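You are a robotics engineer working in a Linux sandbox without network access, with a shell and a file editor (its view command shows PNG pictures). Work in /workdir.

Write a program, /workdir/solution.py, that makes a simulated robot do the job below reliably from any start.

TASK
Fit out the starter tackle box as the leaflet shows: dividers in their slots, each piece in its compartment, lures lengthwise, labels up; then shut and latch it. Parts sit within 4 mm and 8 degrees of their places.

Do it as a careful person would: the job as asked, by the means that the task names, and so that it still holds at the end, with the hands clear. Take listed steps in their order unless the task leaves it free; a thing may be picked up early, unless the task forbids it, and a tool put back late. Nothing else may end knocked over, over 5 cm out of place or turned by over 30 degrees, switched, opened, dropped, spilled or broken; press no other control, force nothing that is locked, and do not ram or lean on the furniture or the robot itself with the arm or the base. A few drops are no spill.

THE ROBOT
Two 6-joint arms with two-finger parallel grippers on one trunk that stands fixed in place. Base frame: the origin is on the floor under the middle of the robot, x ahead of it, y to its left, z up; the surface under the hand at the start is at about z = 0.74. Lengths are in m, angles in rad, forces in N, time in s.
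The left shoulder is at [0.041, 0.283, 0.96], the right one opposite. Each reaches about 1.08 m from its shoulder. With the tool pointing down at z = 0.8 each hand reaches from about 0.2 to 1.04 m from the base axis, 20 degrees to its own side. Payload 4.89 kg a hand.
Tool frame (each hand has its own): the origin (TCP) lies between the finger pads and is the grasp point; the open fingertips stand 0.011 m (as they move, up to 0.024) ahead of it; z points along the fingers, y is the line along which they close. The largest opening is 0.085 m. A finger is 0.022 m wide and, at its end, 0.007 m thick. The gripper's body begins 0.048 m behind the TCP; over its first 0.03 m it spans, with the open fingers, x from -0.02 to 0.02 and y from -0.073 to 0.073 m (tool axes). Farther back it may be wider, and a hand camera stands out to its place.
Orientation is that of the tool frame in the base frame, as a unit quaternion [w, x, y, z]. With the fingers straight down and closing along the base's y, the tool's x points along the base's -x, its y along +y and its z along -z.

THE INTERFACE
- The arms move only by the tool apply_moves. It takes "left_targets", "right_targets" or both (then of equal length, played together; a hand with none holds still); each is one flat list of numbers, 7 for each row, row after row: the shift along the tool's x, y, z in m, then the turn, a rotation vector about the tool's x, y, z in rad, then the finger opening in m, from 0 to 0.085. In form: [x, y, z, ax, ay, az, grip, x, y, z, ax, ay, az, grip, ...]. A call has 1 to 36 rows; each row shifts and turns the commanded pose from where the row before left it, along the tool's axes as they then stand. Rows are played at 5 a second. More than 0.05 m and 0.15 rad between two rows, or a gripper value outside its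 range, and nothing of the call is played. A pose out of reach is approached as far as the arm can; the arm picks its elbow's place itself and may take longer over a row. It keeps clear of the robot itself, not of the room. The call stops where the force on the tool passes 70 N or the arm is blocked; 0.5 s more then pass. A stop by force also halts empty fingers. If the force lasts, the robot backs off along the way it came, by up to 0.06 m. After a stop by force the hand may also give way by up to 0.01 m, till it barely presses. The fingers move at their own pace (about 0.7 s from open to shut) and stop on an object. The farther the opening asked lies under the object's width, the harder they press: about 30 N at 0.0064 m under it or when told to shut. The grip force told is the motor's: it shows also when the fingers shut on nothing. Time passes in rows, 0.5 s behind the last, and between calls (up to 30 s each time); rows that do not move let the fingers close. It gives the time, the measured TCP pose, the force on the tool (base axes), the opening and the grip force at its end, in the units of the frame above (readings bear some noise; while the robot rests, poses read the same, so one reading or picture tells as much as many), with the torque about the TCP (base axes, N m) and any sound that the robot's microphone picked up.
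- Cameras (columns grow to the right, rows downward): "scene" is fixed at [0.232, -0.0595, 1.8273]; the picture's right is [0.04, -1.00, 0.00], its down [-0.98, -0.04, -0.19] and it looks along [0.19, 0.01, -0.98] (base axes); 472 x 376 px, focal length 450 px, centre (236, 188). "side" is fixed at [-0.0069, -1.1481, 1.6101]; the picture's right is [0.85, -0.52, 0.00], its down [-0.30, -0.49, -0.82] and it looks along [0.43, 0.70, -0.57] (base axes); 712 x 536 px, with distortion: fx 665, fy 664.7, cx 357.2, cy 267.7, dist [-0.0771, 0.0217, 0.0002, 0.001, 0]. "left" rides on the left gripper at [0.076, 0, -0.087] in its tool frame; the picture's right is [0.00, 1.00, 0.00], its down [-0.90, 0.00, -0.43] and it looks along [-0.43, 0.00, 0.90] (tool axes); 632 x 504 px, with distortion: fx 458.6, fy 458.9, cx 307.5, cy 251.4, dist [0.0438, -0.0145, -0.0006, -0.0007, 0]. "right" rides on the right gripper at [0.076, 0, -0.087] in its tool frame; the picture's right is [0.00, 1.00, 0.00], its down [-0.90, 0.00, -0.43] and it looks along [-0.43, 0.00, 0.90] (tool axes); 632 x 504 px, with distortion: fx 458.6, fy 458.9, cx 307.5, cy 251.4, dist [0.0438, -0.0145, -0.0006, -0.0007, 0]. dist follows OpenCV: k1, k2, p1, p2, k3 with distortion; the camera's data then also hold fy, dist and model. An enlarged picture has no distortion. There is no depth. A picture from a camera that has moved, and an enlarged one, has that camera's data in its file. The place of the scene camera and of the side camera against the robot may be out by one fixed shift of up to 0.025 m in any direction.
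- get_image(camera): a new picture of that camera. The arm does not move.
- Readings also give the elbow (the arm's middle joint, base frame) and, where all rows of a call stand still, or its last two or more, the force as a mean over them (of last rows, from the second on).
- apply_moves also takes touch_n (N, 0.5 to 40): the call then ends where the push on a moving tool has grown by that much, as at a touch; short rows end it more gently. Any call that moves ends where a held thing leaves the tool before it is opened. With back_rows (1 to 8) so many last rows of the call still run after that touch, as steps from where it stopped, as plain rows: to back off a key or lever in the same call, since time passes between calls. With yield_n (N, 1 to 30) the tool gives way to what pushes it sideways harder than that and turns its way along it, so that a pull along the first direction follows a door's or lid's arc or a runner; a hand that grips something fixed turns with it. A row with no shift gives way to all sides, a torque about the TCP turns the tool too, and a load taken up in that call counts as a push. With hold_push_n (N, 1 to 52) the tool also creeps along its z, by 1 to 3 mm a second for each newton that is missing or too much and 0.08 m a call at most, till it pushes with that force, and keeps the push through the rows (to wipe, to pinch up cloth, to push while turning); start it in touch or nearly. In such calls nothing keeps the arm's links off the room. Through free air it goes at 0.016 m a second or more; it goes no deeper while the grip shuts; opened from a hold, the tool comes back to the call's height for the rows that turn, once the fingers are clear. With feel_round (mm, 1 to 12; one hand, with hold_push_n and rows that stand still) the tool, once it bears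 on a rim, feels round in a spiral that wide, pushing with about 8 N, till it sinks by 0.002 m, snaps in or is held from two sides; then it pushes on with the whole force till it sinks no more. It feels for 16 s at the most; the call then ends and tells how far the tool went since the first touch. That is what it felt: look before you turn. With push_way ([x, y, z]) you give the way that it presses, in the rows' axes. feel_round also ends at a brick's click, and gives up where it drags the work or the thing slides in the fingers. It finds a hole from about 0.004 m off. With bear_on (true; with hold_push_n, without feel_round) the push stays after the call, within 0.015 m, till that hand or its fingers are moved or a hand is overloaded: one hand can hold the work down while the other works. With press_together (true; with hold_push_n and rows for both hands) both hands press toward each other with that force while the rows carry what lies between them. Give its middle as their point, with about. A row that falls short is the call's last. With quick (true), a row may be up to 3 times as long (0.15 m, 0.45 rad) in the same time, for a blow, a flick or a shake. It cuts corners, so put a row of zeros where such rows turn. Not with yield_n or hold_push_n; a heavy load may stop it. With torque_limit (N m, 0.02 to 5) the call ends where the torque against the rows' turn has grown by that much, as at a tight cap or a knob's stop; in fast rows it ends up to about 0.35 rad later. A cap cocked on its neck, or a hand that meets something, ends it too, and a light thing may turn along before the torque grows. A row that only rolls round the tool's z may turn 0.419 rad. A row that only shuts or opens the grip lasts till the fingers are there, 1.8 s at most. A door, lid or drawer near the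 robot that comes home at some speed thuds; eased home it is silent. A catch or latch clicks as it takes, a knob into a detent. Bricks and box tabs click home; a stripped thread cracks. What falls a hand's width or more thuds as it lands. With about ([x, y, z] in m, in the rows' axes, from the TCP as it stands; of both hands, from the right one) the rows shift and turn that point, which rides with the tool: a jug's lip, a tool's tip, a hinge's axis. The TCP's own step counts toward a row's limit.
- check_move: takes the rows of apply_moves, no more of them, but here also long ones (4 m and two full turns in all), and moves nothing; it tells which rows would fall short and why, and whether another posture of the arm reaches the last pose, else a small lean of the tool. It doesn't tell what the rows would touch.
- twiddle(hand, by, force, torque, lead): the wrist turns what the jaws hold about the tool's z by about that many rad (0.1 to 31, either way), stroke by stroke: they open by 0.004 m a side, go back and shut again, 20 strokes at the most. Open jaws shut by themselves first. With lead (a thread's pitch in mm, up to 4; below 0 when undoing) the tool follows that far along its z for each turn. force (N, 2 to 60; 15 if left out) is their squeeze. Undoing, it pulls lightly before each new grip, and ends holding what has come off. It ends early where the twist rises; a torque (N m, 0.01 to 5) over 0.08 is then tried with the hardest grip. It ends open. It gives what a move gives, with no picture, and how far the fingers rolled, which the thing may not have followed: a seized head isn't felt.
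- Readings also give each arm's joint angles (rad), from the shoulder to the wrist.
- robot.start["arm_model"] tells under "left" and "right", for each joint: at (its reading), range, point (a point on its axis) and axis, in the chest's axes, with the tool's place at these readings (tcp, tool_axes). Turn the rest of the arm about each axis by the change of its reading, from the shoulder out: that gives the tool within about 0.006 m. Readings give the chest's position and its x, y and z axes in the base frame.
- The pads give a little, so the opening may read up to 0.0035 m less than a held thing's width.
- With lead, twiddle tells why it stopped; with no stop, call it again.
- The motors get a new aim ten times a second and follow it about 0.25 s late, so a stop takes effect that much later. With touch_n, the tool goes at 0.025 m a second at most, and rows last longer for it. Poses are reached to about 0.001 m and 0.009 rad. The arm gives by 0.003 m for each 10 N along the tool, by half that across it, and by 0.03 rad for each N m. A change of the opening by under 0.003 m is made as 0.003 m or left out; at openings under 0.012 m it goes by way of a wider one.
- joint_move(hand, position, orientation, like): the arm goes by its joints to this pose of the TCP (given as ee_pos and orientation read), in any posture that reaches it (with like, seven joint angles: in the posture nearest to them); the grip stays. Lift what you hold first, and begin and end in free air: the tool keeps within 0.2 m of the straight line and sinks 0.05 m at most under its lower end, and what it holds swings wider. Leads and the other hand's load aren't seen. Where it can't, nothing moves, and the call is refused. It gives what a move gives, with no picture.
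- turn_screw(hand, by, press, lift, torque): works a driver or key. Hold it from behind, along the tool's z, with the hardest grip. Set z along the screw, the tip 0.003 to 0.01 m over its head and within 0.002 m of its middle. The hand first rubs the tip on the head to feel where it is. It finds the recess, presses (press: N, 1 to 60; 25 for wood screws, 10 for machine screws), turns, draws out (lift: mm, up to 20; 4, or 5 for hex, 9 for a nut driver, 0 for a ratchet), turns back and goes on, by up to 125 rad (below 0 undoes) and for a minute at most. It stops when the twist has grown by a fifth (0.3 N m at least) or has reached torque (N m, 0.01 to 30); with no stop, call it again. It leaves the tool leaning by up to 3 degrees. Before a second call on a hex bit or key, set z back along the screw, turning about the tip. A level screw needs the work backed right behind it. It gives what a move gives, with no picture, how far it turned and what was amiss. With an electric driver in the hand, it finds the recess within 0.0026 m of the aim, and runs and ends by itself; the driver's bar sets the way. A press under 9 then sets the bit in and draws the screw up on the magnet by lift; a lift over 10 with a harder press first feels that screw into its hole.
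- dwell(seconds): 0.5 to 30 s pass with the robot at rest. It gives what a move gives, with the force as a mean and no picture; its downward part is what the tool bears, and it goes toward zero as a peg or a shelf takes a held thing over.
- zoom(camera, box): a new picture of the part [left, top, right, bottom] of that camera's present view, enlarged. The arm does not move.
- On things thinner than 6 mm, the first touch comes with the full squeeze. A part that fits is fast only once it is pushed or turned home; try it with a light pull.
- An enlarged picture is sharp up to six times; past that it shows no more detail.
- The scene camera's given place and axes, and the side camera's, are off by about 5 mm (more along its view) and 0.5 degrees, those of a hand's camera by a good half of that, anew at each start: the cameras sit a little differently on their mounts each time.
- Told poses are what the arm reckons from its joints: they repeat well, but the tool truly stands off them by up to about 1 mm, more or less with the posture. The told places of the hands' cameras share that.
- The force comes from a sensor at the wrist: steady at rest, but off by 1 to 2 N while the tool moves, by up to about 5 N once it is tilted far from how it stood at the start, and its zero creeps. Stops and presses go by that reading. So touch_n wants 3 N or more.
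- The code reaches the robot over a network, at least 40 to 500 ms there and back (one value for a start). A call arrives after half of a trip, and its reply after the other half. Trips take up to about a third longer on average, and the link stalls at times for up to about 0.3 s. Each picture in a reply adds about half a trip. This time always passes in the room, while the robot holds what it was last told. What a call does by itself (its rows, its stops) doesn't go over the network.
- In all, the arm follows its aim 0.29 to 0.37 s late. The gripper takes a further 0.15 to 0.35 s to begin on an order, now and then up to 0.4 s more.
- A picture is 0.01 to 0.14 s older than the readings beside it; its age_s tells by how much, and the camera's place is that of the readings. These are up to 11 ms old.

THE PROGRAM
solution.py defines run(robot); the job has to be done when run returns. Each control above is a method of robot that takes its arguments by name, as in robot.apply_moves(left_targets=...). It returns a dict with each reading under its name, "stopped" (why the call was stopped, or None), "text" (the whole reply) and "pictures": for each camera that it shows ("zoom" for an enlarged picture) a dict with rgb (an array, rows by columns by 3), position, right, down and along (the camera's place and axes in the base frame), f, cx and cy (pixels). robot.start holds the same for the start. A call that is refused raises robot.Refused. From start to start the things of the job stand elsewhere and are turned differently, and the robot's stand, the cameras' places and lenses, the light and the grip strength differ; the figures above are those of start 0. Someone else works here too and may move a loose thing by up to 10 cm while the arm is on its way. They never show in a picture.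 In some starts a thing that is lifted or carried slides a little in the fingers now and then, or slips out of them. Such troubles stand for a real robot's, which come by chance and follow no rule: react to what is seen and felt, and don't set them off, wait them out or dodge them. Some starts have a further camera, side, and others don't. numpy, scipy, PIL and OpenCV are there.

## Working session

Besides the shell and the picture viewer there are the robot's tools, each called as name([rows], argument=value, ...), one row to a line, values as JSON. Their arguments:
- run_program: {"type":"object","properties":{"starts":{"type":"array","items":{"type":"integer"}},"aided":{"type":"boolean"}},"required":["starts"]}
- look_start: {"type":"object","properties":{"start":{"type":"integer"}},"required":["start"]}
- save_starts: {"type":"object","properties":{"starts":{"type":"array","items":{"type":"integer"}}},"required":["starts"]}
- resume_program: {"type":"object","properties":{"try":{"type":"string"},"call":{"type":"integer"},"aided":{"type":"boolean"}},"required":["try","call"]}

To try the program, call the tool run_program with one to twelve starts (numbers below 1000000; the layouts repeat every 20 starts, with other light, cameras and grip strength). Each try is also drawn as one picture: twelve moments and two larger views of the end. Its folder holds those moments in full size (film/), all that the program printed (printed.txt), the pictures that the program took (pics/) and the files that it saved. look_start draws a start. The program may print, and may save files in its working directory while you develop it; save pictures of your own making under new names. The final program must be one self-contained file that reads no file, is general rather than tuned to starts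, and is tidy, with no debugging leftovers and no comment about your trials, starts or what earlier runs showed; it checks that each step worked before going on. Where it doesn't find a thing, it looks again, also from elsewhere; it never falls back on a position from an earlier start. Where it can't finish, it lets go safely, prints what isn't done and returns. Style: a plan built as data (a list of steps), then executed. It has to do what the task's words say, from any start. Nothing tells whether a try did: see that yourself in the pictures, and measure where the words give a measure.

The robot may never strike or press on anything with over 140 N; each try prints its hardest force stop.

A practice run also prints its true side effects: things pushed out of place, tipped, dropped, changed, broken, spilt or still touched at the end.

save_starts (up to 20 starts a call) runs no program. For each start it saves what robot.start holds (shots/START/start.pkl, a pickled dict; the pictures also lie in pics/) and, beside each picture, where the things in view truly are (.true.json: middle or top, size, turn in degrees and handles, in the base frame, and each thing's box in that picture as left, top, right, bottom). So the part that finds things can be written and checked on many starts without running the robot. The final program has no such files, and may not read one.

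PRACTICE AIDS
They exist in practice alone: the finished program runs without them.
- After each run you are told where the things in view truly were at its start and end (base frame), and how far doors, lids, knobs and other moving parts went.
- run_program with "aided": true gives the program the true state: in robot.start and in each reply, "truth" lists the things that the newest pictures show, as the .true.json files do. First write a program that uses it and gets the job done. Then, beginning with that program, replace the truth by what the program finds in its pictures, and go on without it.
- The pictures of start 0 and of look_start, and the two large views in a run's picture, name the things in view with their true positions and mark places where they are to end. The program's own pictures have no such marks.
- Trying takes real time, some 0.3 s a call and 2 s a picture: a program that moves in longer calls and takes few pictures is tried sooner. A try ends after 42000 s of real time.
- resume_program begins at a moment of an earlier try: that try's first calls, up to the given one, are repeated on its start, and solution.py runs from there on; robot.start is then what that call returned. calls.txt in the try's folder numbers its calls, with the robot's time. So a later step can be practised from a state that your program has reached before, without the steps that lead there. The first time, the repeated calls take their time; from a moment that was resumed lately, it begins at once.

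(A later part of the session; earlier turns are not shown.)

```bash
cd /workdir; cat src/35_poses.py src/40_bench.py
```

```text
# ---------------------------------------------------------------- where the hands go

Fork = namedtuple("Fork", "hand side flip low high")
Grasp = namedtuple("Grasp", "name hand turn lean crosswise fork lid", defaults=[False, None, LID_OPEN])

HOVER = 0.07
MEETING = np.array([0.52, 0.0, 1.06])
LEANS = (0, 0.15, -0.15, 0.35, -0.35)
PARK = {hand: pose(np.array([0.40, -0.47, 1.10]) * mirror(hand), 0) for hand in HANDS}
# Views of the table: x, y for the left hand, y for the right hand, and lean.
SURVEY = ((0.44, 0.36, -0.40, 0.33), (0.60, 0.36, -0.40, 0.15),
          (0.62, 0.24, -0.30, -0.2), (0.60, 0.12, -0.17, 0.15), (0.44, 0.12, -0.17, 0.33))
SURVEY_HEIGHT = 1.20
# How far the wrist may lean toward the latch and toward the hinge while it guides the lid.
FORK_LEANS = ((-0.78, 0.3), (-0.78, 0.0), (-0.65, 0.0), (-0.65, -0.15), (-0.5, -0.15),
              (-0.4, -0.3), (-0.2, 0.0), (0.0, 0.0))


def tip_height(part, lean=0.0):
    """How far over a part's foot the fingertips hold it. The fingers do not fit
    into a compartment beside a tin, so tins are held by their top."""
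    return {"divider": 0.020, "tin": part.height - 0.006, "ball": part.height / 2 - 0.005,
            "lure": max(0.003, 0.002 + 0.011 * abs(lean)), "plate": -0.003, "wheel": part.height / 2 - 0.005}[part.kind]


def open_width(part):
    return part.width + {"divider": 0.016, "lure": 0.022, "plate": 0.009}.get(part.kind, 0.016)


def release_width(part):
    """Tins drop straightest from fingers that open wide; beside a lure there is no room."""
    return part.width + {"tin": 0.025, "ball": 0.007, "lure": 0.0022}.get(part.kind, 0.012)


def as_it_lies(part, frame, crosswise=False):
    """A part that has fallen over is picked like an upright one of another shape. Gives
    that part and its frame, or the two that were given. A divider that lies flat is
    pinched by its ends, or else crosswise."""
    x, y, z = frame.axes.T
    if part is DIVIDER and y[2] > 0.5:
        kind, axes = "plate", np.c_[x, -z, y] if crosswise else np.c_[z, x, y]
    elif part.kind == "tin" and z[2] < -0.7:
        kind, axes = "tin", np.c_[-x, y, -z]
    elif part.kind == "tin" and z[2] < 0.7:
        kind, axes = "wheel", np.c_[y, z, x]
    else:
        return part, frame
    length, width, height = abs(axes.T @ frame.axes) @ [part.length, part.width, part.height]
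    fallen = part._replace(kind=kind, length=length, width=width, height=height)
    return fallen, frame_about(fallen, centre_of(part, frame), axes)


def grasp_turns(part):
    return ALL_ROUND if part.kind in ("tin", "ball") else (0, np.pi)


def grasp_pose(part, frame, turn_by, lean):
    """The tool pose that holds a part, turned against it by `turn_by` and leaning along its x."""
    axes = frame.axes @ tool_axes(pose([0, 0, 0], turn_by, lean * unit(turn_by)))
    return backed(pose_of(frame.world([part.hold, 0, tip_height(part, lean)]), axes), finger_tip(part.width))


def place_turns(part, turn_by, lean):
    """The turns against its place with which a part can be put there. Beside a lure the
    fingers must not lean toward the ribs."""
    if part.kind == "lure":
        toward_head = lean * np.cos(turn_by)
        return [turn_by] if (toward_head * part.hold >= 0 if part.hold else abs(lean) < 0.17) else []
    return {"tin": ALL_ROUND, "ball": (-np.pi / 2, np.pi / 2), "divider": (0, np.pi)}[part.kind]


def drop_height(part, lean):
    """How far over the box's floor the fingers have to let a part go."""
    return RIM + 0.0015 + 0.011 * abs(lean) - FLOOR - tip_height(part) if part.kind == "tin" else 0.0


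def load_shape(part, frame, tool):
    """Balls in the tool frame that cover a held part."""
    radius = {"tin": 0.012, "plate": 0.005}.get(part.kind, part.height / 2)
    reach = np.maximum(np.array([part.length, part.width]) / 2 - 0.7 * radius, 0)
    points = np.array([[x, y, part.height / 2] for x in np.linspace(-1, 1, 7) * reach[0]
                       for y in np.unique(np.linspace(-1, 1, 3) * reach[1])])
    return np.c_[(frame.world(points) - tool[:3]) @ tool_axes(tool), np.full(len(points), radius)]


def carried(tool, start, end):
    """The tool pose that takes what the tool holds from one frame to another."""
    return pose_of(end.world(start.local(tool[:3])), end.axes @ start.axes.T @ tool_axes(tool))


def stacked(tool, *rises):
    return np.array([moved(tool, [0, 0, rise]) for rise in rises])


def meeting_frames(part, taker):
    """Poses in mid-air in which a part's top is turned toward the hand that takes it over."""
    side = -mirror(taker)[1] * np.pi / 2
    for tilt, way, yaw in product((0.6, 0.8, 1.0, 1.5), (0, 0.4, -0.4), ALL_ROUND):
        axes = tool_axes(pose([0, 0, 0], yaw, tilt * unit(side + way))) * [-1, 1, -1]
        yield frame_about(part, MEETING, axes)


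def fingertip_pose(point, yaw, lean):
    """The pose in which the lowest edge of the shut fingers is at a point's height."""
    return backed(pose(point + [0, 0, 0.011 * abs(lean)], yaw, lean * unit(yaw)), finger_tip(0))


def footprint(name):
    return np.array([PARTS[name].length, PARTS[name].width]) / 2


def part_block(name, frame):
    half = footprint(name)
    return upright_block(name, frame, [*-half, 0], [*half, PARTS[name].height])


def fork_track(box, fork, angles):
    """Poses and openings that keep a tab of the lid loosely between the fingers. The
    opening changes in jerks, so it stays the same while the lid comes home."""
    poses, openings = [], []
    for angle in angles:
        lean = np.clip(angle - np.pi / 2, fork.low, fork.high)
        slant, widest = (min(abs(value - np.pi / 2 - lean), 1.0) for value in (angle, angle * (angle > 0.35)))
        openings.append(max(0.016, 0.014 * np.tan(widest) + 0.003 / np.cos(widest) + 0.004))
        tab = lid_point(angle, fork.side * TAB_U, TAB_LENGTH - 0.005 / np.cos(slant) - 0.004 * np.sin(slant))
        tool = pose(box.world(tab), box.yaw + fork.flip * np.pi, lean * unit(box.yaw + np.pi / 2))
        poses.append(backed(tool, finger_tip(openings[-1]) - 0.007))
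    poses = np.array(poses)
    poses[:, 5] = unwound(fork.hand, poses[0])[5]
    return poses, np.array(openings)


def flap_track(box, hand, u, quarter):
    """Poses in which the shut fingers roll the latch's flap from open to upright."""
    angles = np.radians(np.arange(10, 91, 5))
    cos, sin = np.cos(angles), np.sin(angles)
    outmost = np.maximum(0.032 * cos + 0.0015 * sin, 0.029 * cos + 0.0075 * sin)
    heights = np.minimum(LATCH_HINGE[1] + 0.032 * sin - 0.0135, 0.034) + finger_tip(0)
    poses = np.array([pose(box.world([u, LATCH_HINGE[0] - out - 0.0125, z]), box.yaw + quarter * np.pi / 2)
                      for out, z in zip(outmost, heights)])
    poses[:, 5] = unwound(hand, poses[0])[5]
    return poses


def backing_pose(box, hand, flip):
    """The open fingers stand behind the box's back wall."""
    point = box.world([0, BOX_HALF[1] + 0.012, 0.022 + finger_tip(0.07)])
    return unwound(hand, pose(point, box.yaw + np.pi / 2 + flip * np.pi))


# ---------------------------------------------------------------- looking

class Bench:
    """What is known of the table, and the ways of looking at it."""

    def __init__(self, robot):
        self.robot, self.arms = robot, Arms(robot)
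        self.fix = {hand: np.zeros(6) for hand in HANDS}
        self.wood = dict.fromkeys(HANDS)
        self.table = self.leaflet = self.box = self.rack = self.bar = None
        self.lid, self.fork = LID_OPEN, None
        self.seen, self.last_seen, self.overview = {}, {}, {}

    def blocks(self, *left_out, lid=None):
        """Everything that the arms have to keep clear of."""
        blocks = room_blocks(self.table[0].xy[0] - self.table[1][0]) + leaflet_blocks(self.leaflet)
        blocks += box_blocks(self.box, self.lid if lid is None else lid)
        blocks += [upright_block("rack", frame, [*-half, 0], [*half, RACK_TOP])
                   for frame, half in ((self.rack, RACK_HALF), (self.bar, BAR_HALF)) if frame]
        blocks += [part_block(name, frame) for name, frame in self.seen.items() if not self.in_box(frame)]
        return [block for block in blocks if block.name not in left_out]

    def in_box(self, frame):
        return bool(self.box.covers(frame.origin, BOX_HALF))

    def in_rack(self, frame):
        return bool(self.rack and self.rack.covers(frame.origin, RACK_HALF))

    def ground(self, frame):
        """How high over the table a thing lies at that place."""
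        return RACK_TOP if self.in_rack(frame) else FLOOR if self.in_box(frame) else 0.0

    def place(self, name):
        u, v, yaw = PLACES[name]
        return self.box.shifted(u, v, yaw, FLOOR)

    def lose(self, name, frame):
        self.seen.pop(name, None)
        self.last_seen[name] = frame

    # ------------------------------------------------------------ getting about

    def go(self, hand, goal, *left_out, grip=None, rest=2):
        self.arms.travel(hand, goal, self.blocks(*left_out), grip, rest)

    def park(self, hand):
        busy = self.fork and self.fork.hand == hand
        if not busy and np.linalg.norm((self.arms.aim[hand] - PARK[hand])[:3]) > 0.02:
            self.go(hand, PARK[hand], rest=0)

    def first_clear(self, hand, poses, *left_out, opening=None):
        """The first of the poses that the hand can get to, if any."""
        blocks = self.blocks(*left_out)
        return next((tool for tool in poses if self.arms.clearance(hand, tool, blocks, opening)[0] > 0.003
                     and self.arms.route(hand, tool, blocks, opening)), None)

    def free_hands(self, point):
        """The hands that don't hold the lid, the nearer one first."""
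        hands = [hand for hand in HANDS if not (self.fork and self.fork.hand == hand)]
        return sorted(hands, key=lambda hand: np.linalg.norm(self.arms.aim[hand][:3] - point))

    # ------------------------------------------------------------ taking pictures

    def picture(self, hand):
        arms = self.arms
        return Picture(self.robot.get_image(camera=hand)["pictures"][hand], arms.measured(hand),
                       arms.gap(hand), self.fix[hand], arms.load[hand], self.wood[hand])

    def in_sight(self, point, tool):
        """Whether the camera sees the point past the leaflet and the open lid."""
        camera = tool[:3] + tool_axes(tool) @ CAMERA_AT
        line = np.c_[point + np.linspace(0.2, 1, 20)[:, None] * (camera - point), np.full(20, 0.015)]
        return all(gap_to_block(line, block) > 0 for block in self.blocks()
                   if block.name == "leaflet" or (block.name == "lid" and self.lid))

    def view(self, point, distance, pitch=0.3, turn_by=0.0, hand=None, yaw=None):
        """A picture of a point from the clear side that is nearest to `turn_by` off `yaw`,
        or else off the hand's own yaw."""
        for hand in [hand] if hand else self.free_hands(point):
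            self.park(other_hand(hand))
            grip = None if self.arms.holds(hand) else 0.085
            swings = [way * (turn_by + more) for more in (0, 0.5, 1, 1.6, 2.4, 3.1) for way in (1, -1)]
            heading = self.arms.aim[hand][5] if yaw is None else yaw
            views = (looking_at(point, distance + farther, heading + swing, max(pitch, slant))
                     for farther, slant in ((0, 0), (0.03, 0.45), (0.08, 0.7), (0.1, 0.95)) for swing in swings)
            tool = self.first_clear(hand, (tool for tool in views if self.in_sight(point, tool)), opening=grip)
            if tool is not None:
                self.go(hand, tool, grip=grip)
                return self.picture(hand)
        raise Trouble("there is no place to look from")

    def views_of(self, point, distance, pitch, yaws):
        return [self.view(point, distance, pitch, yaw=yaw) for yaw in yaws]

    def views_of_table(self):
        """Each hand's pictures of its half of the table."""
        arms, pictures = self.arms, {hand: [] for hand in HANDS}
        for hand in HANDS if self.box else ():
            self.park(hand)
        for x, *sides, lean in SURVEY:
            paths = {}
            for hand, y in zip(HANDS, sides):
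                goal = unwound(hand, pose([x, y, SURVEY_HEIGHT], 0, (lean, 0)))
                risen = moved(arms.aim[hand], [0, 0, SURVEY_HEIGHT - arms.aim[hand][2]])
                paths[hand] = between([arms.aim[hand], risen, goal])
            arms.play(paths, dict.fromkeys(HANDS, 0.085), rest=1)
            for hand in HANDS:
                pictures[hand].append(self.picture(hand))
        return pictures

    def views_under_lid(self):
        return self.views_of(self.box.world([0, 0.17, 0]), 0.32, 0.8, self.box.yaw - ALL_ROUND[:7:3])

    def mask(self, pictures):
        """Masks out the leaflet, the lid, the latch and the dividers that have a known place."""
        hiding = [block for block in self.blocks() if block.name in ("leaflet", "lid", "latch")]
        hiding += [part_block(name, self.seen[name]) for name in DIVIDERS if name in self.seen]
        for picture, block in product(pictures, hiding):
            picture.cover(block, 0.003 if block.name in DIVIDERS else 0.006)
        return pictures

    def hidden(self, picture, points):
        """Which points the rack or the box's walls hide from a picture."""
        def channel(spots):
            return np.round(self.box.local(spots)[..., 1] / CHANNELS["back"] + 2) * self.box.covers(spots, BOX_HALF)

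        height = points[..., 2] - TABLE
        behind_rack = self.rack.covers(picture.slide(points, TABLE + RACK_TOP), RACK_HALF - 0.001)
        behind_wall = channel(points) != channel(picture.slide(points, TABLE + RIM))
        return (behind_rack & (height < RACK_TOP - 0.002)) | (behind_wall & (height < RIM))

    def chart(self, pictures):
        """A plan of the table top, to look for things that have no known place."""
        chart = Chart(self.mask(pictures), self.table[0].xy, self.table[1] + 0.03)
        chart.wanted = self.table[0].covers(chart.points, self.table[1] - 0.01)
        for name, frame in self.seen.items():
            if name in PIECES:
                chart.rule_out(frame, footprint(name) + 0.008)
        return chart

    # ------------------------------------------------------------ the first look round

    def survey(self):
        """Finds the table, the leaflet and the box."""
        self.overview = self.views_of_table()
        self.wood = {hand: np.median([picture.table for picture in self.overview[hand]], 0) for hand in HANDS}
        chart = Chart(sum(self.overview.values(), []), step=0.004)
        (leaflet, leaflet_score), (box, box_score) = find_leaflet(chart), find_box(chart)
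        if leaflet_score < 0.2 or box_score < 0.5:
            raise Trouble("the box or its leaflet is not in sight")
        self.table, self.leaflet, self.box = find_table(chart), leaflet, box

    def take_stock(self):
        """Notes where the parts are."""
        pictures = sum(self.overview.values(), [])
        self.note(self.chart(pictures))
        if self.rack is None or len(self.seen) < len(PARTS):
            self.note(self.chart(pictures + self.views_under_lid()))
        if self.rack is None:
            self.overview = self.views_of_table()
            raise Trouble("the rack is not in sight")

    def note(self, chart):
        """Notes the things that the chart shows and that have no known place yet."""
        if self.rack is None:
            rack, score = find_wooden(chart, RACK_HALF)
            if score > 0.2:
                self.rack = rack
                self.seen.update({name: rack.shifted((k - 2.5) * RACK_PITCH, 0, np.pi / 2, RACK_FLOOR)
                                  for k, name in enumerate(DIVIDERS)})
        for name, part in PIECES.items():
            frame, score = (None, 0) if name in self.seen else find_part(chart, part)
            if score > 0.3:
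                showing = [picture for picture in chart.pictures if picture.sample(frame.origin[None])[1][0]]
                if part.kind == "lure" and showing:
                    frame, _ = fit_upright(showing, part, frame, 0.012)
                self.seen[name] = frame
                chart.rule_out(frame, footprint(name) + 0.008)
        if self.rack and self.bar is None:
            chart.rule_out(self.rack, RACK_HALF + 0.04)
            bar, score = find_wooden(chart, BAR_HALF)
            self.bar = bar if score > 0.3 else None

    def calibrate(self, hand):
        self.park(other_hand(hand))
        views = [pose(self.box.world([*-0.02 * unit(yaw), 0.15]), self.box.yaw + yaw)
                 for yaw in np.arange(4) * np.pi / 2]
        views = sorted((unwound(hand, view) for view in views), key=lambda view: view[5])
        views.insert(2, moved(views[1], spin(views[1][5]) @ [0, 0.05, 0.10]))
        pictures = []
        for view in views:
            view = self.first_clear(hand, [view, moved(view, [0, 0, 0.04])])
            if view is not None:
                self.go(hand, view, grip=0.085)
                pictures.append(self.picture(hand))
        fix, box, agreeing = calibrate(pictures, self.box)
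        if agreeing < 0.7:
            self.seek_box(hand)
            raise Trouble(f"the {hand} camera's views of the box do not agree")
        self.fix[hand], self.box = fix, box
        for picture in self.overview[hand]:
            picture.correct(fix)

    # ------------------------------------------------------------ keeping track of box and rack

    def take_along(self, is_inside, start, end):
        """Moves the parts in the box, or in the rack, from one frame to another."""
        for name, frame in self.seen.items():
            if is_inside(frame):
                self.seen[name] = frame.carried(start, end)

    def move_box(self, box):
        self.take_along(self.in_box, self.box, box)
        self.box = box

    def move_rack(self, rack):
        self.take_along(self.in_rack, self.rack, rack)
        self.rack = rack

    def seek_rack(self):
        """Finds the rack anew in case it has been moved."""
        chart = Chart([self.view(self.rack.origin, 0.46, 0.1)], self.rack.xy, (0.25, 0.25))
        rack, score = find_wooden(chart, RACK_HALF)
        if score > 0.3 and np.linalg.norm(rack.xy - self.rack.xy) > 0.012:
            self.move_rack(rack.shifted(0, 0, np.pi * (np.cos(rack.yaw - self.rack.yaw) < 0)))

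    def follow_box(self, picture, reach=0.005):
        """Updates the box's pose from a picture, if that shows it near where it was."""
        box = fit_box(picture, self.box, reach) if self.lid else fit_shut_box(picture, self.box, reach)
        if box:
            self.move_box(box)
        return box is not None

    def seek_box(self, hand):
        """Finds the box roughly after it has been moved."""
        chart = Chart([self.view(self.box.origin, 0.46, 0.1, hand=hand)], self.box.xy, (0.3, 0.3))
        box, score = find_box(chart, self.box.yaw + np.arange(-1, 1, 0.03))
        if score > 0.5:
            self.move_box(box)

    def check_box(self, hand, reach=0.005):
        """Updates the box's pose, from where the hand is if it can; gives the picture that shows it."""
        picture = self.picture(hand)
        return picture if self.follow_box(picture, reach) else self.look_at_box(hand)

    def look_at_box(self, hand=None):
        """Finds the box anew from above; gives the picture that shows it."""
        for attempt in range(4):
            from_latch = None if self.lid else self.box.yaw + np.pi / 2
            picture = self.view(self.box.world([0, -0.01, 0]), 0.28, 0.3, 0.6 * (attempt % 2), hand, from_latch)
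            if self.follow_box(picture, 0.012) and self.follow_box(picture, 0.003):
                return picture
            if attempt == 1:
                self.seek_box(hand)
        raise Trouble("the box does not look as it should")

    # ------------------------------------------------------------ keeping track of the parts

    def locate(self, name, pictures, frame, reach):
        """Notes a part's pose if the pictures show it near `frame`, lying the same way up."""
        part = PARTS[name]
        if name in PIECES and self.in_box(frame):
            part = shaded(part)
        elif name in DIVIDERS and not frame.upright:
            part = GLARING
        found = recognise(pictures, part, frame, reach)
        if found and name in DIVIDERS and name not in self.last_seen:
            self.move_rack(self.rack.carried(frame, found))
        if found:
            self.seen[name] = found
        return found is not None

    def examine_piece(self, name, frame):
        part, pictures = PARTS[name], []
        for turn_by in (0.0, 1.6, 1.6):
            pictures.append(self.view(centre_of(part, frame), 0.25, 0.1, turn_by))
            if self.in_box(frame):
                self.follow_box(pictures[-1])
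            enough = part.kind == "tin" or len(pictures) > 1
            if enough and self.locate(name, pictures[-2:], frame, 0.014):
                return True
        return False

    def examine_divider(self, name, frame):
        """A divider that has been let go of may lie any way, so it is looked at from all round."""
        pitch = 0.3 if self.in_box(frame) else 0.6
        pictures = self.mask(self.views_of(frame.origin, 0.24, pitch, frame.yaw + ALL_ROUND[1::3]))
        for picture in pictures:
            picture.hides = self.hidden
        lump = carve(pictures, GLARING, frame)
        found = len(lump) > 100 and fit_divider(pictures, lump, self.ground(Frame(*lump.mean(0)[:2], 0)))
        if found:
            self.seen[name] = found
        return bool(found)

    def examine(self, name, frame):
        """Looks at a place closely, from several sides, and notes the part if it is there."""
        self.lose(name, frame)
        return (self.examine_piece if name in PIECES else self.examine_divider)(name, frame)

    def pick_out(self, name, pictures):
        """Examines the likeliest places for a part in the pictures until it is found."""
        chart = self.chart(pictures)
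        for _ in range(3):
            frame, score = find_part(chart, PARTS[name])
            if score < 0.25:
                break
            if self.examine(name, Frame(*frame.xy, frame.yaw, self.ground(frame))):
                return True
            chart.rule_out(frame, footprint(name) + 0.008)
        return False
```

```bash
cd /workdir; cat src/44_job.py src/46_job.py
```

```text
# ---------------------------------------------------------------- picking parts up

class Picking(LidWork):
    """`grasp` tells what a hand holds. For a part that had fallen over, `askew` keeps the
    part's frame and the tool's pose as they were when it was picked."""

    def __init__(self, robot):
        super().__init__(robot)
        self.grasp = self.askew = None
        self.failed = []

    def search(self, name):
        """Finds a part that is not where it was: near that place first, then everywhere."""
        last = self.last_seen.get(name)
        if last and (self.examine(name, last)
                     or self.pick_out(name, self.views_of(last.origin, 0.38, 0.15, ALL_ROUND[:4:3]))):
            return
        if not (self.pick_out(name, sum(self.views_of_table().values(), []))
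                or self.pick_out(name, self.views_under_lid())):
            raise Trouble(f"the {name} is nowhere to be seen")

    def lying(self, grasp):
        return as_it_lies(PARTS[grasp.name], self.seen[grasp.name], grasp.crosswise)

    def over(self, grasp, rise):
        part, frame = self.lying(grasp)
        way_out = frame.axes[:, 2] if part is DIVIDER else np.array([0, 0, 1])
        return unwound(grasp.hand, moved(grasp_pose(part, frame, grasp.turn, grasp.lean), rise * way_out))

    # ------------------------------------------------------------ choosing a grasp

    def room(self, hand, poses, blocks, opening, partner=None):
        """How clear the hand is in all the poses, of things and of its own limits."""
        partner = PARK[other_hand(hand)] if partner is None else partner
        gap = self.arms.clearance(hand, poses, blocks, opening, partner).min()
        return min(gap, 0.02, 0.13 * arm_shape(hand, poses)[0].min())

    def grasp_room(self, grasp, opening=None, with_route=False):
        """How clear the hand is on its way down to a part, by default with the least opening."""
        name, hand, frame = grasp.name, grasp.hand, self.seen[grasp.name]
        opening = opening or self.openings(grasp)[-1]
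        poses = np.array([self.over(grasp, rise) for rise in (0, 0.035, HOVER)])
        partner = fork_track(self.box, grasp.fork, [grasp.lid])[0][0] if grasp.fork else PARK[other_hand(hand)]
        blocks = self.blocks(lid=grasp.lid)
        if with_route and not self.arms.route(hand, poses[-1], blocks, opening, partner):
            return 0.0
        left_out, slack = [name, "table", "rack" if self.in_rack(frame) else None], 0.0
        if self.in_box(frame):
            blocks += wall_blocks(self.box) + [part_block(*entry) for entry in self.seen.items()]
            left_out, slack = [*left_out, "box"], 0.005
        blocks = [block for block in blocks if block.name not in left_out]
        return slack + self.room(hand, poses, blocks, opening, partner)

    def openings(self, grasp):
        """Openings for the way down to a part, from the usual one to the least."""
        part, frame = self.lying(grasp)
        return np.linspace(open_width(part), part.width + (0.005 if self.in_box(frame) else 0.008), 4)

    def opening(self, grasp):
        """The widest opening that leaves ample room, or nearly as much as the least one does."""
        wanted = min(0.009, self.grasp_room(grasp) - 0.001)
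        return next(opening for opening in self.openings(grasp) if self.grasp_room(grasp, opening) >= wanted)

    def release_rooms(self, grasp):
        """How clear the hand is over the part's place, for each turn that it may have there."""
        part, rooms = PARTS[grasp.name], {}
        blocks = self.blocks(grasp.name, "table", "box", "latch", lid=LID_OPEN)
        for turn_by in place_turns(part, grasp.turn, grasp.lean):
            tool = grasp_pose(part, self.place(grasp.name), turn_by, grasp.lean)
            rooms[turn_by] = self.room(grasp.hand, stacked(tool, 0.025, 0.05, 0.11), blocks, release_width(part))
        return rooms

    def placing_grasps(self, name):
        """The grasps with which a part can be put into its place, and their merits."""
        options = []
        for hand, lean in product(HANDS, LEANS):
            grasps = [Grasp(name, hand, turn_by, lean) for turn_by in grasp_turns(PARTS[name])]
            rooms = [max(self.release_rooms(grasp).values(), default=0) for grasp in grasps[:2]]
            options += [(room - 0.07 * abs(lean), grasp) for grasp, room in zip(grasps, cycle(rooms)) if room > 0.002]
        return options

    def best_grasp(self, options, least_room):
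        """The best option with that much room, if any; the other hand holds the lid away if it must."""
        for angle in (None, *np.radians([60, 45, 30])):
            grasps = options
            if angle:
                forks = {hand: self.forks([other_hand(hand)], angle)[:4] for hand in HANDS}
                grasps = [(merit, grasp._replace(fork=fork, lid=angle))
                          for merit, grasp in options for fork in forks[grasp.hand]]
            rated = [(self.grasp_room(grasp), merit, grasp) for merit, grasp in grasps]
            rated.sort(key=lambda entry: -entry[0] - entry[1])
            for grasp in [grasp for room, _, grasp in rated if room > least_room][:8]:
                if self.grasp_room(grasp, with_route=True):
                    return grasp
        return None

    def passing_grasps(self, name, able):
        """The grasps that merely lift a part, and their merits; the hands `able` can place it."""
        options = []
        for crosswise in (False, True) if name in DIVIDERS else (False,):
            part, frame = as_it_lies(PARTS[name], self.seen[name], crosswise)
            merit = -0.02 * crosswise - 0.12 * abs(frame.axes[2, 1])
            options += [(merit + 0.04 * (other_hand(hand) in able) - 0.07 * abs(lean),
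                         Grasp(name, hand, turn_by, lean, crosswise))
                        for hand, lean, turn_by in product(HANDS, LEANS, grasp_turns(part))]
        return options

    def choose_grasp(self, name):
        """A grasp that takes a part to its place, or else one that passes it to the other hand."""
        part, frame = as_it_lies(PARTS[name], self.seen[name])
        placing = self.placing_grasps(name)
        passing = self.passing_grasps(name, {grasp.hand for _, grasp in placing})
        for options in (placing, passing) if part is PARTS[name] else (passing,):
            options = [(merit - 0.01 * frame.xy[1] * mirror(grasp.hand)[1] - 0.02 * self.failed.count(grasp[:5]),
                        grasp) for merit, grasp in options]
            grasp = self.best_grasp(options, 0.004) or self.best_grasp(options, 0.0005)
            if grasp:
                return grasp
        raise Trouble(f"no hand can take the {name}")

    # ------------------------------------------------------------ taking hold

    def aim_at(self, grasp, reach):
        """Corrects the part's pose from where the hand is."""
        name, before = grasp.name, self.seen[grasp.name]
        if not self.locate(name, [self.picture(grasp.hand)], before, reach):
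            self.arms.line(grasp.hand, self.over(grasp, HOVER))
            if name in DIVIDERS and name not in self.last_seen:
                self.seek_rack()
            self.lose(name, self.seen[name])
            raise Trouble(f"the {name} is no longer where it was")
        if abs(wrap(self.seen[name].yaw - before.yaw)) > 0.5 and PARTS[name].kind == "lure":
            raise Trouble(f"the {name} lies the other way round")

    def close_in(self, grasp):
        """Brings the open fingers to just over a part. A divider shows best from the side."""
        hand, (part, frame) = grasp.hand, self.lying(grasp)
        hover = self.over(grasp, HOVER)
        offsets = list(product((0.03, 0), (0.03, -0.03))) if part is DIVIDER else []
        lookout = self.first_clear(hand, [moved(hover, spin(hover[5]) @ [*offset, 0]) for offset in offsets])
        self.go(hand, hover if lookout is None else lookout, grip=self.opening(grasp))
        self.aim_at(grasp, 0.014)
        top = max(part.height + 0.006, (RIM + 0.004 - frame.level) * self.in_box(frame), 0.015)
        above = top - tip_height(part)
        self.arms.line(hand, self.over(grasp, 0.05), self.over(grasp, above), rest=2)
        if part is not DIVIDER:
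            self.aim_at(grasp, 0.005)
            self.arms.line(hand, self.over(grasp, above))

    def take_hold(self, grasp, part):
        """Lowers the fingers round a part and shuts them; tells whether they are on it."""
        arms, hand, down = self.arms, grasp.hand, self.over(grasp, 0)
        opening, slack = arms.grip[hand], {"plate": 0.006, "wheel": 0.022}.get(part.kind, 0.002)
        if arms.line(hand, down, step=0.005, touch_n=4) and arms.aim[hand][2] > down[2] + slack:
            return False
        arms.set_grip(hand, part.width - 0.008)
        if arms.holds(hand) and arms.gap(hand) < part.width + 0.004:
            return True
        arms.set_grip(hand, opening)
        return False

    def pick(self, grasp):
        arms, name, hand = self.arms, grasp.name, grasp.hand
        if grasp.fork:
            self.hold_lid(grasp.lid, grasp.fork)
        self.park(other_hand(hand))
        self.close_in(grasp)
        (part, frame), true_frame = self.lying(grasp), self.seen[name]
        lifted, hover = self.over(grasp, 0.025), self.over(grasp, HOVER)
        held, tool = self.take_hold(grasp, part), arms.measured(hand)
        if held and not arms.line(hand, lifted, step=0.008):
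            arms.line(hand, hover, step=0.02, rest=1)
        self.lose(name, true_frame)
        if not (held and arms.holds(hand)):
            if not held or part is not PARTS[name]:
                self.failed.append(grasp[:5])
            arms.line(hand, hover, step=0.012)
            raise Trouble(f"the {name} has not come along" if held else f"the fingers missed the {name}")
        self.grasp, arms.load[hand] = grasp, load_shape(part, frame, tool)
        self.askew = None if part is PARTS[name] else (true_frame, tool)
        self.lay_lid_back()

    def forget_load(self):
        self.arms.load[self.grasp.hand] = NO_LOAD
        self.grasp = self.askew = None

    def check_load(self):
        """Notes it if the part is no longer between the fingers."""
        if self.grasp and not self.arms.holds(self.grasp.hand):
            name, hand = self.grasp[:2]
            below = Frame(*self.arms.aim[hand][:2], self.arms.aim[hand][5])
            self.lose(name, below.shifted(0, 0, 0, self.ground(below)))
            self.forget_load()
            raise Trouble(f"the {name} has slipped out")

    def set_aside(self):
        """Sets the held part down on a free spot in the middle of the table."""
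        name, hand, turn_by, lean, crosswise = self.grasp[:5]
        picked = self.askew[0] if self.askew else Frame(0, 0, 0)
        part, lying = as_it_lies(PARTS[name], picked, crosswise)
        points = self.table[0].world(grid(*self.table[1] - 0.07, 0.03, 0.02)).reshape(-1, 3)
        balls = np.c_[points, np.zeros(len(points))][:, None]
        room = np.min([gap_to_block(balls, block) for block in self.blocks("table")], axis=0)
        points = sorted(points[room > 0.075], key=lambda point: np.hypot(point[0] - 0.5, point[1]))
        for point, yaw in product(points[:60], ALL_ROUND[::3]):
            frame = Frame(*point[:2], yaw)
            above, down = stacked(unwound(hand, grasp_pose(part, frame, turn_by, lean)), 0.03, 0)
            if self.first_clear(hand, [above]) is not None:
                self.go(hand, above)
                self.arms.line(hand, down, step=0.005, touch_n=4)
                self.arms.set_grip(hand, release_width(part))
                self.forget_load()
                self.seen[name] = self.last_seen[name] = picked.carried(lying, frame)
                self.arms.rise(hand, 0.05, step=0.012)
                return
        raise Trouble(f"there is no free spot for the {name}")

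    # ------------------------------------------------------------ turning a fallen part up

    def choose_meeting(self):
        """The other hand's grasp, and the poses of both hands as it takes the held part over."""
        name, giver = self.grasp[:2]
        part, taker, blocks = PARTS[name], other_hand(giver), self.blocks()
        options = [(merit, grasp) for merit, grasp in self.placing_grasps(name) if grasp.hand == taker]
        lean = max(options)[1].lean if options else 0
        best = (0.0, None)
        for frame in meeting_frames(part, taker):
            give = carried(self.askew[1], self.askew[0], frame)
            giving = self.room(giver, np.array([give, backed(give, 0.06)]), blocks, self.arms.gap(giver))
            for turn_by in grasp_turns(part) if giving > best[0] else ():
                take = grasp_pose(part, frame, turn_by, lean)
                poses = np.array([backed(take, distance) for distance in (0, 0.04, 0.08)])
                taking = self.room(taker, poses, blocks, open_width(part), give)
                merit = min(giving, taking) - 0.0005 * (np.hypot(*give[3:5]) ** 2 + np.hypot(*take[3:5]) ** 2)
                if merit > best[0]:
                    best = merit, (Grasp(name, taker, turn_by, lean), frame, give, take)
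        return best[1]

    def see_held_divider(self, frame):
        """Where the divider between the two hands truly is."""
        pictures = [self.picture(hand) for hand in HANDS]
        found = polish(pictures, GLARING, fit_part(pictures, GLARING, frame, LOOSE)[0], LOOSE)
        return found if rating_of(pictures, GLARING, found) > 0.45 else frame

    def hand_over(self):
        """The other hand takes the held part by its top."""
        arms, (name, giver) = self.arms, self.grasp[:2]
        arms.load[giver] = NO_LOAD
        meeting = None if self.grasp.crosswise else self.choose_meeting()
        if meeting is None:
            self.set_aside()
            raise Trouble(f"the {name} has to be taken up anew")
        grasp, frame, give, take = meeting
        part, taker = PARTS[name], grasp.hand
        self.park(taker)
        self.go(giver, give)
        self.go(taker, backed(take, 0.08), grip=open_width(part))
        self.check_load()
        if part is DIVIDER:
            frame = self.see_held_divider(frame)
        take = grasp_pose(part, frame, grasp.turn, grasp.lean)
        take[5] = arms.aim[taker][5] + wrap(take[5] - arms.aim[taker][5])
        arms.line(taker, backed(take, 0.06))
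        if arms.line(taker, backed(take, 0.025), step=0.012) or arms.line(taker, take, step=0.005, touch_n=4):
            arms.line(taker, backed(take, 0.08), step=0.012)
            raise Trouble(f"the {taker} hand met something beside the {name}")
        arms.set_grip(taker, part.width - 0.008)
        if not arms.holds(taker):
            arms.line(taker, backed(take, 0.08), step=0.012)
            raise Trouble(f"the {taker} hand has not got the {name}")
        arms.set_grip(giver, min(0.085, arms.gap(giver) + 0.02))
        arms.line(giver, backed(arms.aim[giver], 0.06), step=0.012)
        self.grasp, self.askew, arms.load[taker] = grasp, None, load_shape(part, frame, take)
        self.park(giver)


# ---------------------------------------------------------------- putting parts down

class Job(Picking):
    """Takes the parts to their places."""

    def over_place(self, turn_by, rise):
        name, hand, _, lean = self.grasp[:4]
        return unwound(hand, moved(grasp_pose(PARTS[name], self.place(name), turn_by, lean), [0, 0, rise]))

    def bring_over_place(self, rise):
        """Carries the held part to over its place; gives the hand's turn against the place."""
        arms, hand = self.arms, self.grasp.hand
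        self.park(other_hand(hand))
        rooms = self.release_rooms(self.grasp)
        goals = {turn_by: self.over_place(turn_by, rise) for turn_by in rooms if rooms[turn_by] > 0}
        for turn_by in sorted(goals, key=lambda key: 0.001 * abs(goals[key][5] - arms.aim[hand][5]) - rooms[key]):
            if arms.route(hand, goals[turn_by], self.blocks()):
                self.go(hand, goals[turn_by])
                self.check_box(hand)
                if np.linalg.norm(self.over_place(turn_by, rise) - arms.aim[hand]) > 0.03:
                    self.go(hand, self.over_place(turn_by, rise))
                return turn_by
        name = self.grasp.name
        self.set_aside()
        raise Trouble(f"the {hand} hand cannot take the {name} to its place")

    def thread_divider(self, turn_by):
        """Brings the held divider's foot into its slot, feeling round if it stands on the ribs."""
        arms, hand = self.arms, self.grasp.hand
        stopped = arms.line(hand, self.over_place(turn_by, 0.023), step=0.0015, touch_n=9)
        self.check_load()
        if stopped:
            arms.feel_in(hand)

    def put(self):
        """Lowers the held part into its place and lets go once it is down."""
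        arms, (name, hand, _, lean) = self.arms, self.grasp[:4]
        part = PARTS[name]
        above, drop = RIM + 0.006 - FLOOR, drop_height(part, lean)
        turn_by = self.bring_over_place(above + 0.052)
        arms.line(hand, self.over_place(turn_by, above), step=0.025, rest=2)
        self.check_load()
        if part is DIVIDER:
            self.thread_divider(turn_by)
        down = self.over_place(turn_by, drop - 0.0003)
        arms.line(hand, np.r_[arms.aim[hand][:2], down[2:]], step=0.004, touch_n=9 if part is DIVIDER else 5)
        self.check_load()
        short = (arms.measured(hand) - down)[2]
        if short > (0.018 if part is DIVIDER else 0.009):
            arms.rise(hand, above - drop - short, step=0.007)
            self.failed.append(name)
            if self.failed.count(name) % 2 == 0:
                self.set_aside()
            raise Trouble(f"the {name} does not go into its place")
        arms.set_grip(hand, release_width(part))
        self.forget_load()
        self.seen[name] = self.place(name)
        arms.rise(hand, max(above - drop - 0.002, 0.01), step=0.007)
        arms.rise(hand, 0.05, rest=2)

    # ------------------------------------------------------------ checking and putting right

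    def touch_down(self, point, yaws, opening):
        """Lowers the fingers till they touch at about that point. Gives the hand, and
        how far over the point it stopped."""
        blocks = self.blocks("box")
        for hand in self.free_hands(point):
            self.park(other_hand(hand))
            tools = [unwound(hand, fingertip_pose(point, yaw, lean)) for lean in LEANS for yaw in yaws]
            tools.sort(key=lambda tool: abs(tool[5] - self.arms.aim[hand][5]) + 40 * np.hypot(*tool[3:5]))
            for tool in tools:
                above = moved(tool, [0, 0, TABLE + RIM + 0.015 - point[2]])
                if (self.room(hand, stacked(tool, 0, 0.04), blocks, opening) > 0.004
                        and self.first_clear(hand, [above], opening=opening) is not None):
                    self.arms.set_grip(hand, opening)
                    self.go(hand, above, rest=1)
                    if not self.arms.line(hand, moved(tool, [0, 0, 0.003]), step=0.004, touch_n=3):
                        self.arms.line(hand, moved(tool, [0, 0, -0.005]), step=0.001, touch_n=3)
                    return hand, (self.arms.measured(hand) - tool)[2]
        raise Trouble("no hand can reach into the box there")

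    def press_divider(self, name):
        """Presses a divider home if it stands proud; tells whether its top is just under the rim."""
        place, opening = self.place(name), release_width(DIVIDER)
        beside = place.world([0, opening / 2 + 0.0035, DIVIDER.height])
        hand, height = self.touch_down(beside, place.yaw + ALL_ROUND[::6], opening)
        if height > 0.002:
            before = self.arms.measured(hand)[2]
            self.arms.rise(hand, -height, step=0.002, touch_n=15)
            height += self.arms.measured(hand)[2] - before
        self.arms.rise(hand, 0.04)
        return abs(height) < 0.003

    def check_divider(self, name):
        """A divider is home if it shows in line with its slot and feels level with the rim."""
        picture = self.check_box(self.free_hands(self.box.origin)[0], 0.009)
        if slot_error(picture, self.place(name)) > 0.002 or not self.press_divider(name):
            self.lose(name, self.place(name))
            raise Trouble(f"the {name} does not stand in its slot")

    def misfit(self, name):
        """The shift that would bring a part to its place, and how far it is turned from it."""
        part, frame, place = PARTS[name], self.seen[name], self.place(name)
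        if part.kind != "lure":
            return np.r_[place.xy - frame.xy, 0], 0.0
        # A lure may lie on either side, with its hooks one way or the other.
        shifts = [np.r_[place.xy - frame.shifted(0, v).xy, 0] for v in (0, 2 * LURE_AXIS)]
        return min(shifts, key=np.linalg.norm), abs(wrap(frame.yaw - place.yaw))

    def near_place(self, name):
        shift, turned = self.misfit(name)
        reach = 0.024 if name in PIECES else 0.0025
        return self.seen[name].upright and np.linalg.norm(shift) < reach and turned < 0.12

    def drag(self, name, shift):
        """Draws a piece along with the fingertips; a ball rolls half as far as they go."""
        arms, part = self.arms, PARTS[name]
        top = self.seen[name].world([0, LURE_AXIS * (part.kind == "lure"), part.height])
        hand, _ = self.touch_down(top + shift * 0.002 / np.linalg.norm(shift), self.box.yaw + ALL_ROUND[::3], 0.002)
        pressed = moved(arms.aim[hand], [0, 0, -0.0012])
        arms.line(hand, pressed, moved(pressed, shift * (1.7 if part.kind == "ball" else 1)), step=0.001)
        arms.rise(hand, 0.01, step=0.003)
        arms.rise(hand, 0.04)

    def check_piece(self, name):
        """Looks at a piece in its compartment, and brings it to the middle."""
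        for _ in range(4):
            if not (self.examine(name, self.seen[name]) and self.near_place(name)):
                break
            shift, _ = self.misfit(name)
            if np.linalg.norm(shift) < 0.003:
                return
            grasp = self.best_grasp(self.placing_grasps(name), 0.004) if PARTS[name].kind == "ball" else None
            if grasp:
                self.pick(grasp)
                self.put()
            else:
                self.drag(name, shift)
            self.seen[name] = self.place(name)
        raise Trouble(f"the {name} does not sit in its place")

    def stow(self, name):
        """Takes a part from wherever it is to its place."""
        if self.grasp is None:
            if name not in self.seen:
                self.search(name)
            if not self.near_place(name):
                self.pick(self.choose_grasp(name))
        if self.askew:
            self.hand_over()
        if self.grasp:
            self.put()
        (self.check_piece if name in PIECES else self.check_divider)(name)

    # ------------------------------------------------------------ carrying out a step

    def tried(self, what, action, *arguments):
        """Runs an action; if it fails, prints why. Tells whether it worked."""
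        try:
            action(*arguments)
            return True
        except Exception as trouble:
            print(f"{what}: {trouble}")
            return False

    def carry_out(self, step):
        self.check_load()
        self.lay_lid_back()
        getattr(self, step.action)(*step.arguments)

    def attempt(self, step):
        """Carries out a step, trying again after trouble; tells whether it is done."""
        if any(self.tried(describe(step), self.carry_out, step) for _ in range(TRIES)):
            return True
        self.let_go()
        return False

    def let_go(self):
        """Lays the lid back, sets down what is held and takes the hands away."""
        self.tried("let go", self.check_load)
        self.tried("let go", self.lay_lid_back)
        if self.grasp:
            self.tried("let go", self.set_aside)
        for hand in HANDS if self.box else ():
            self.tried("let go", self.park, hand)
```

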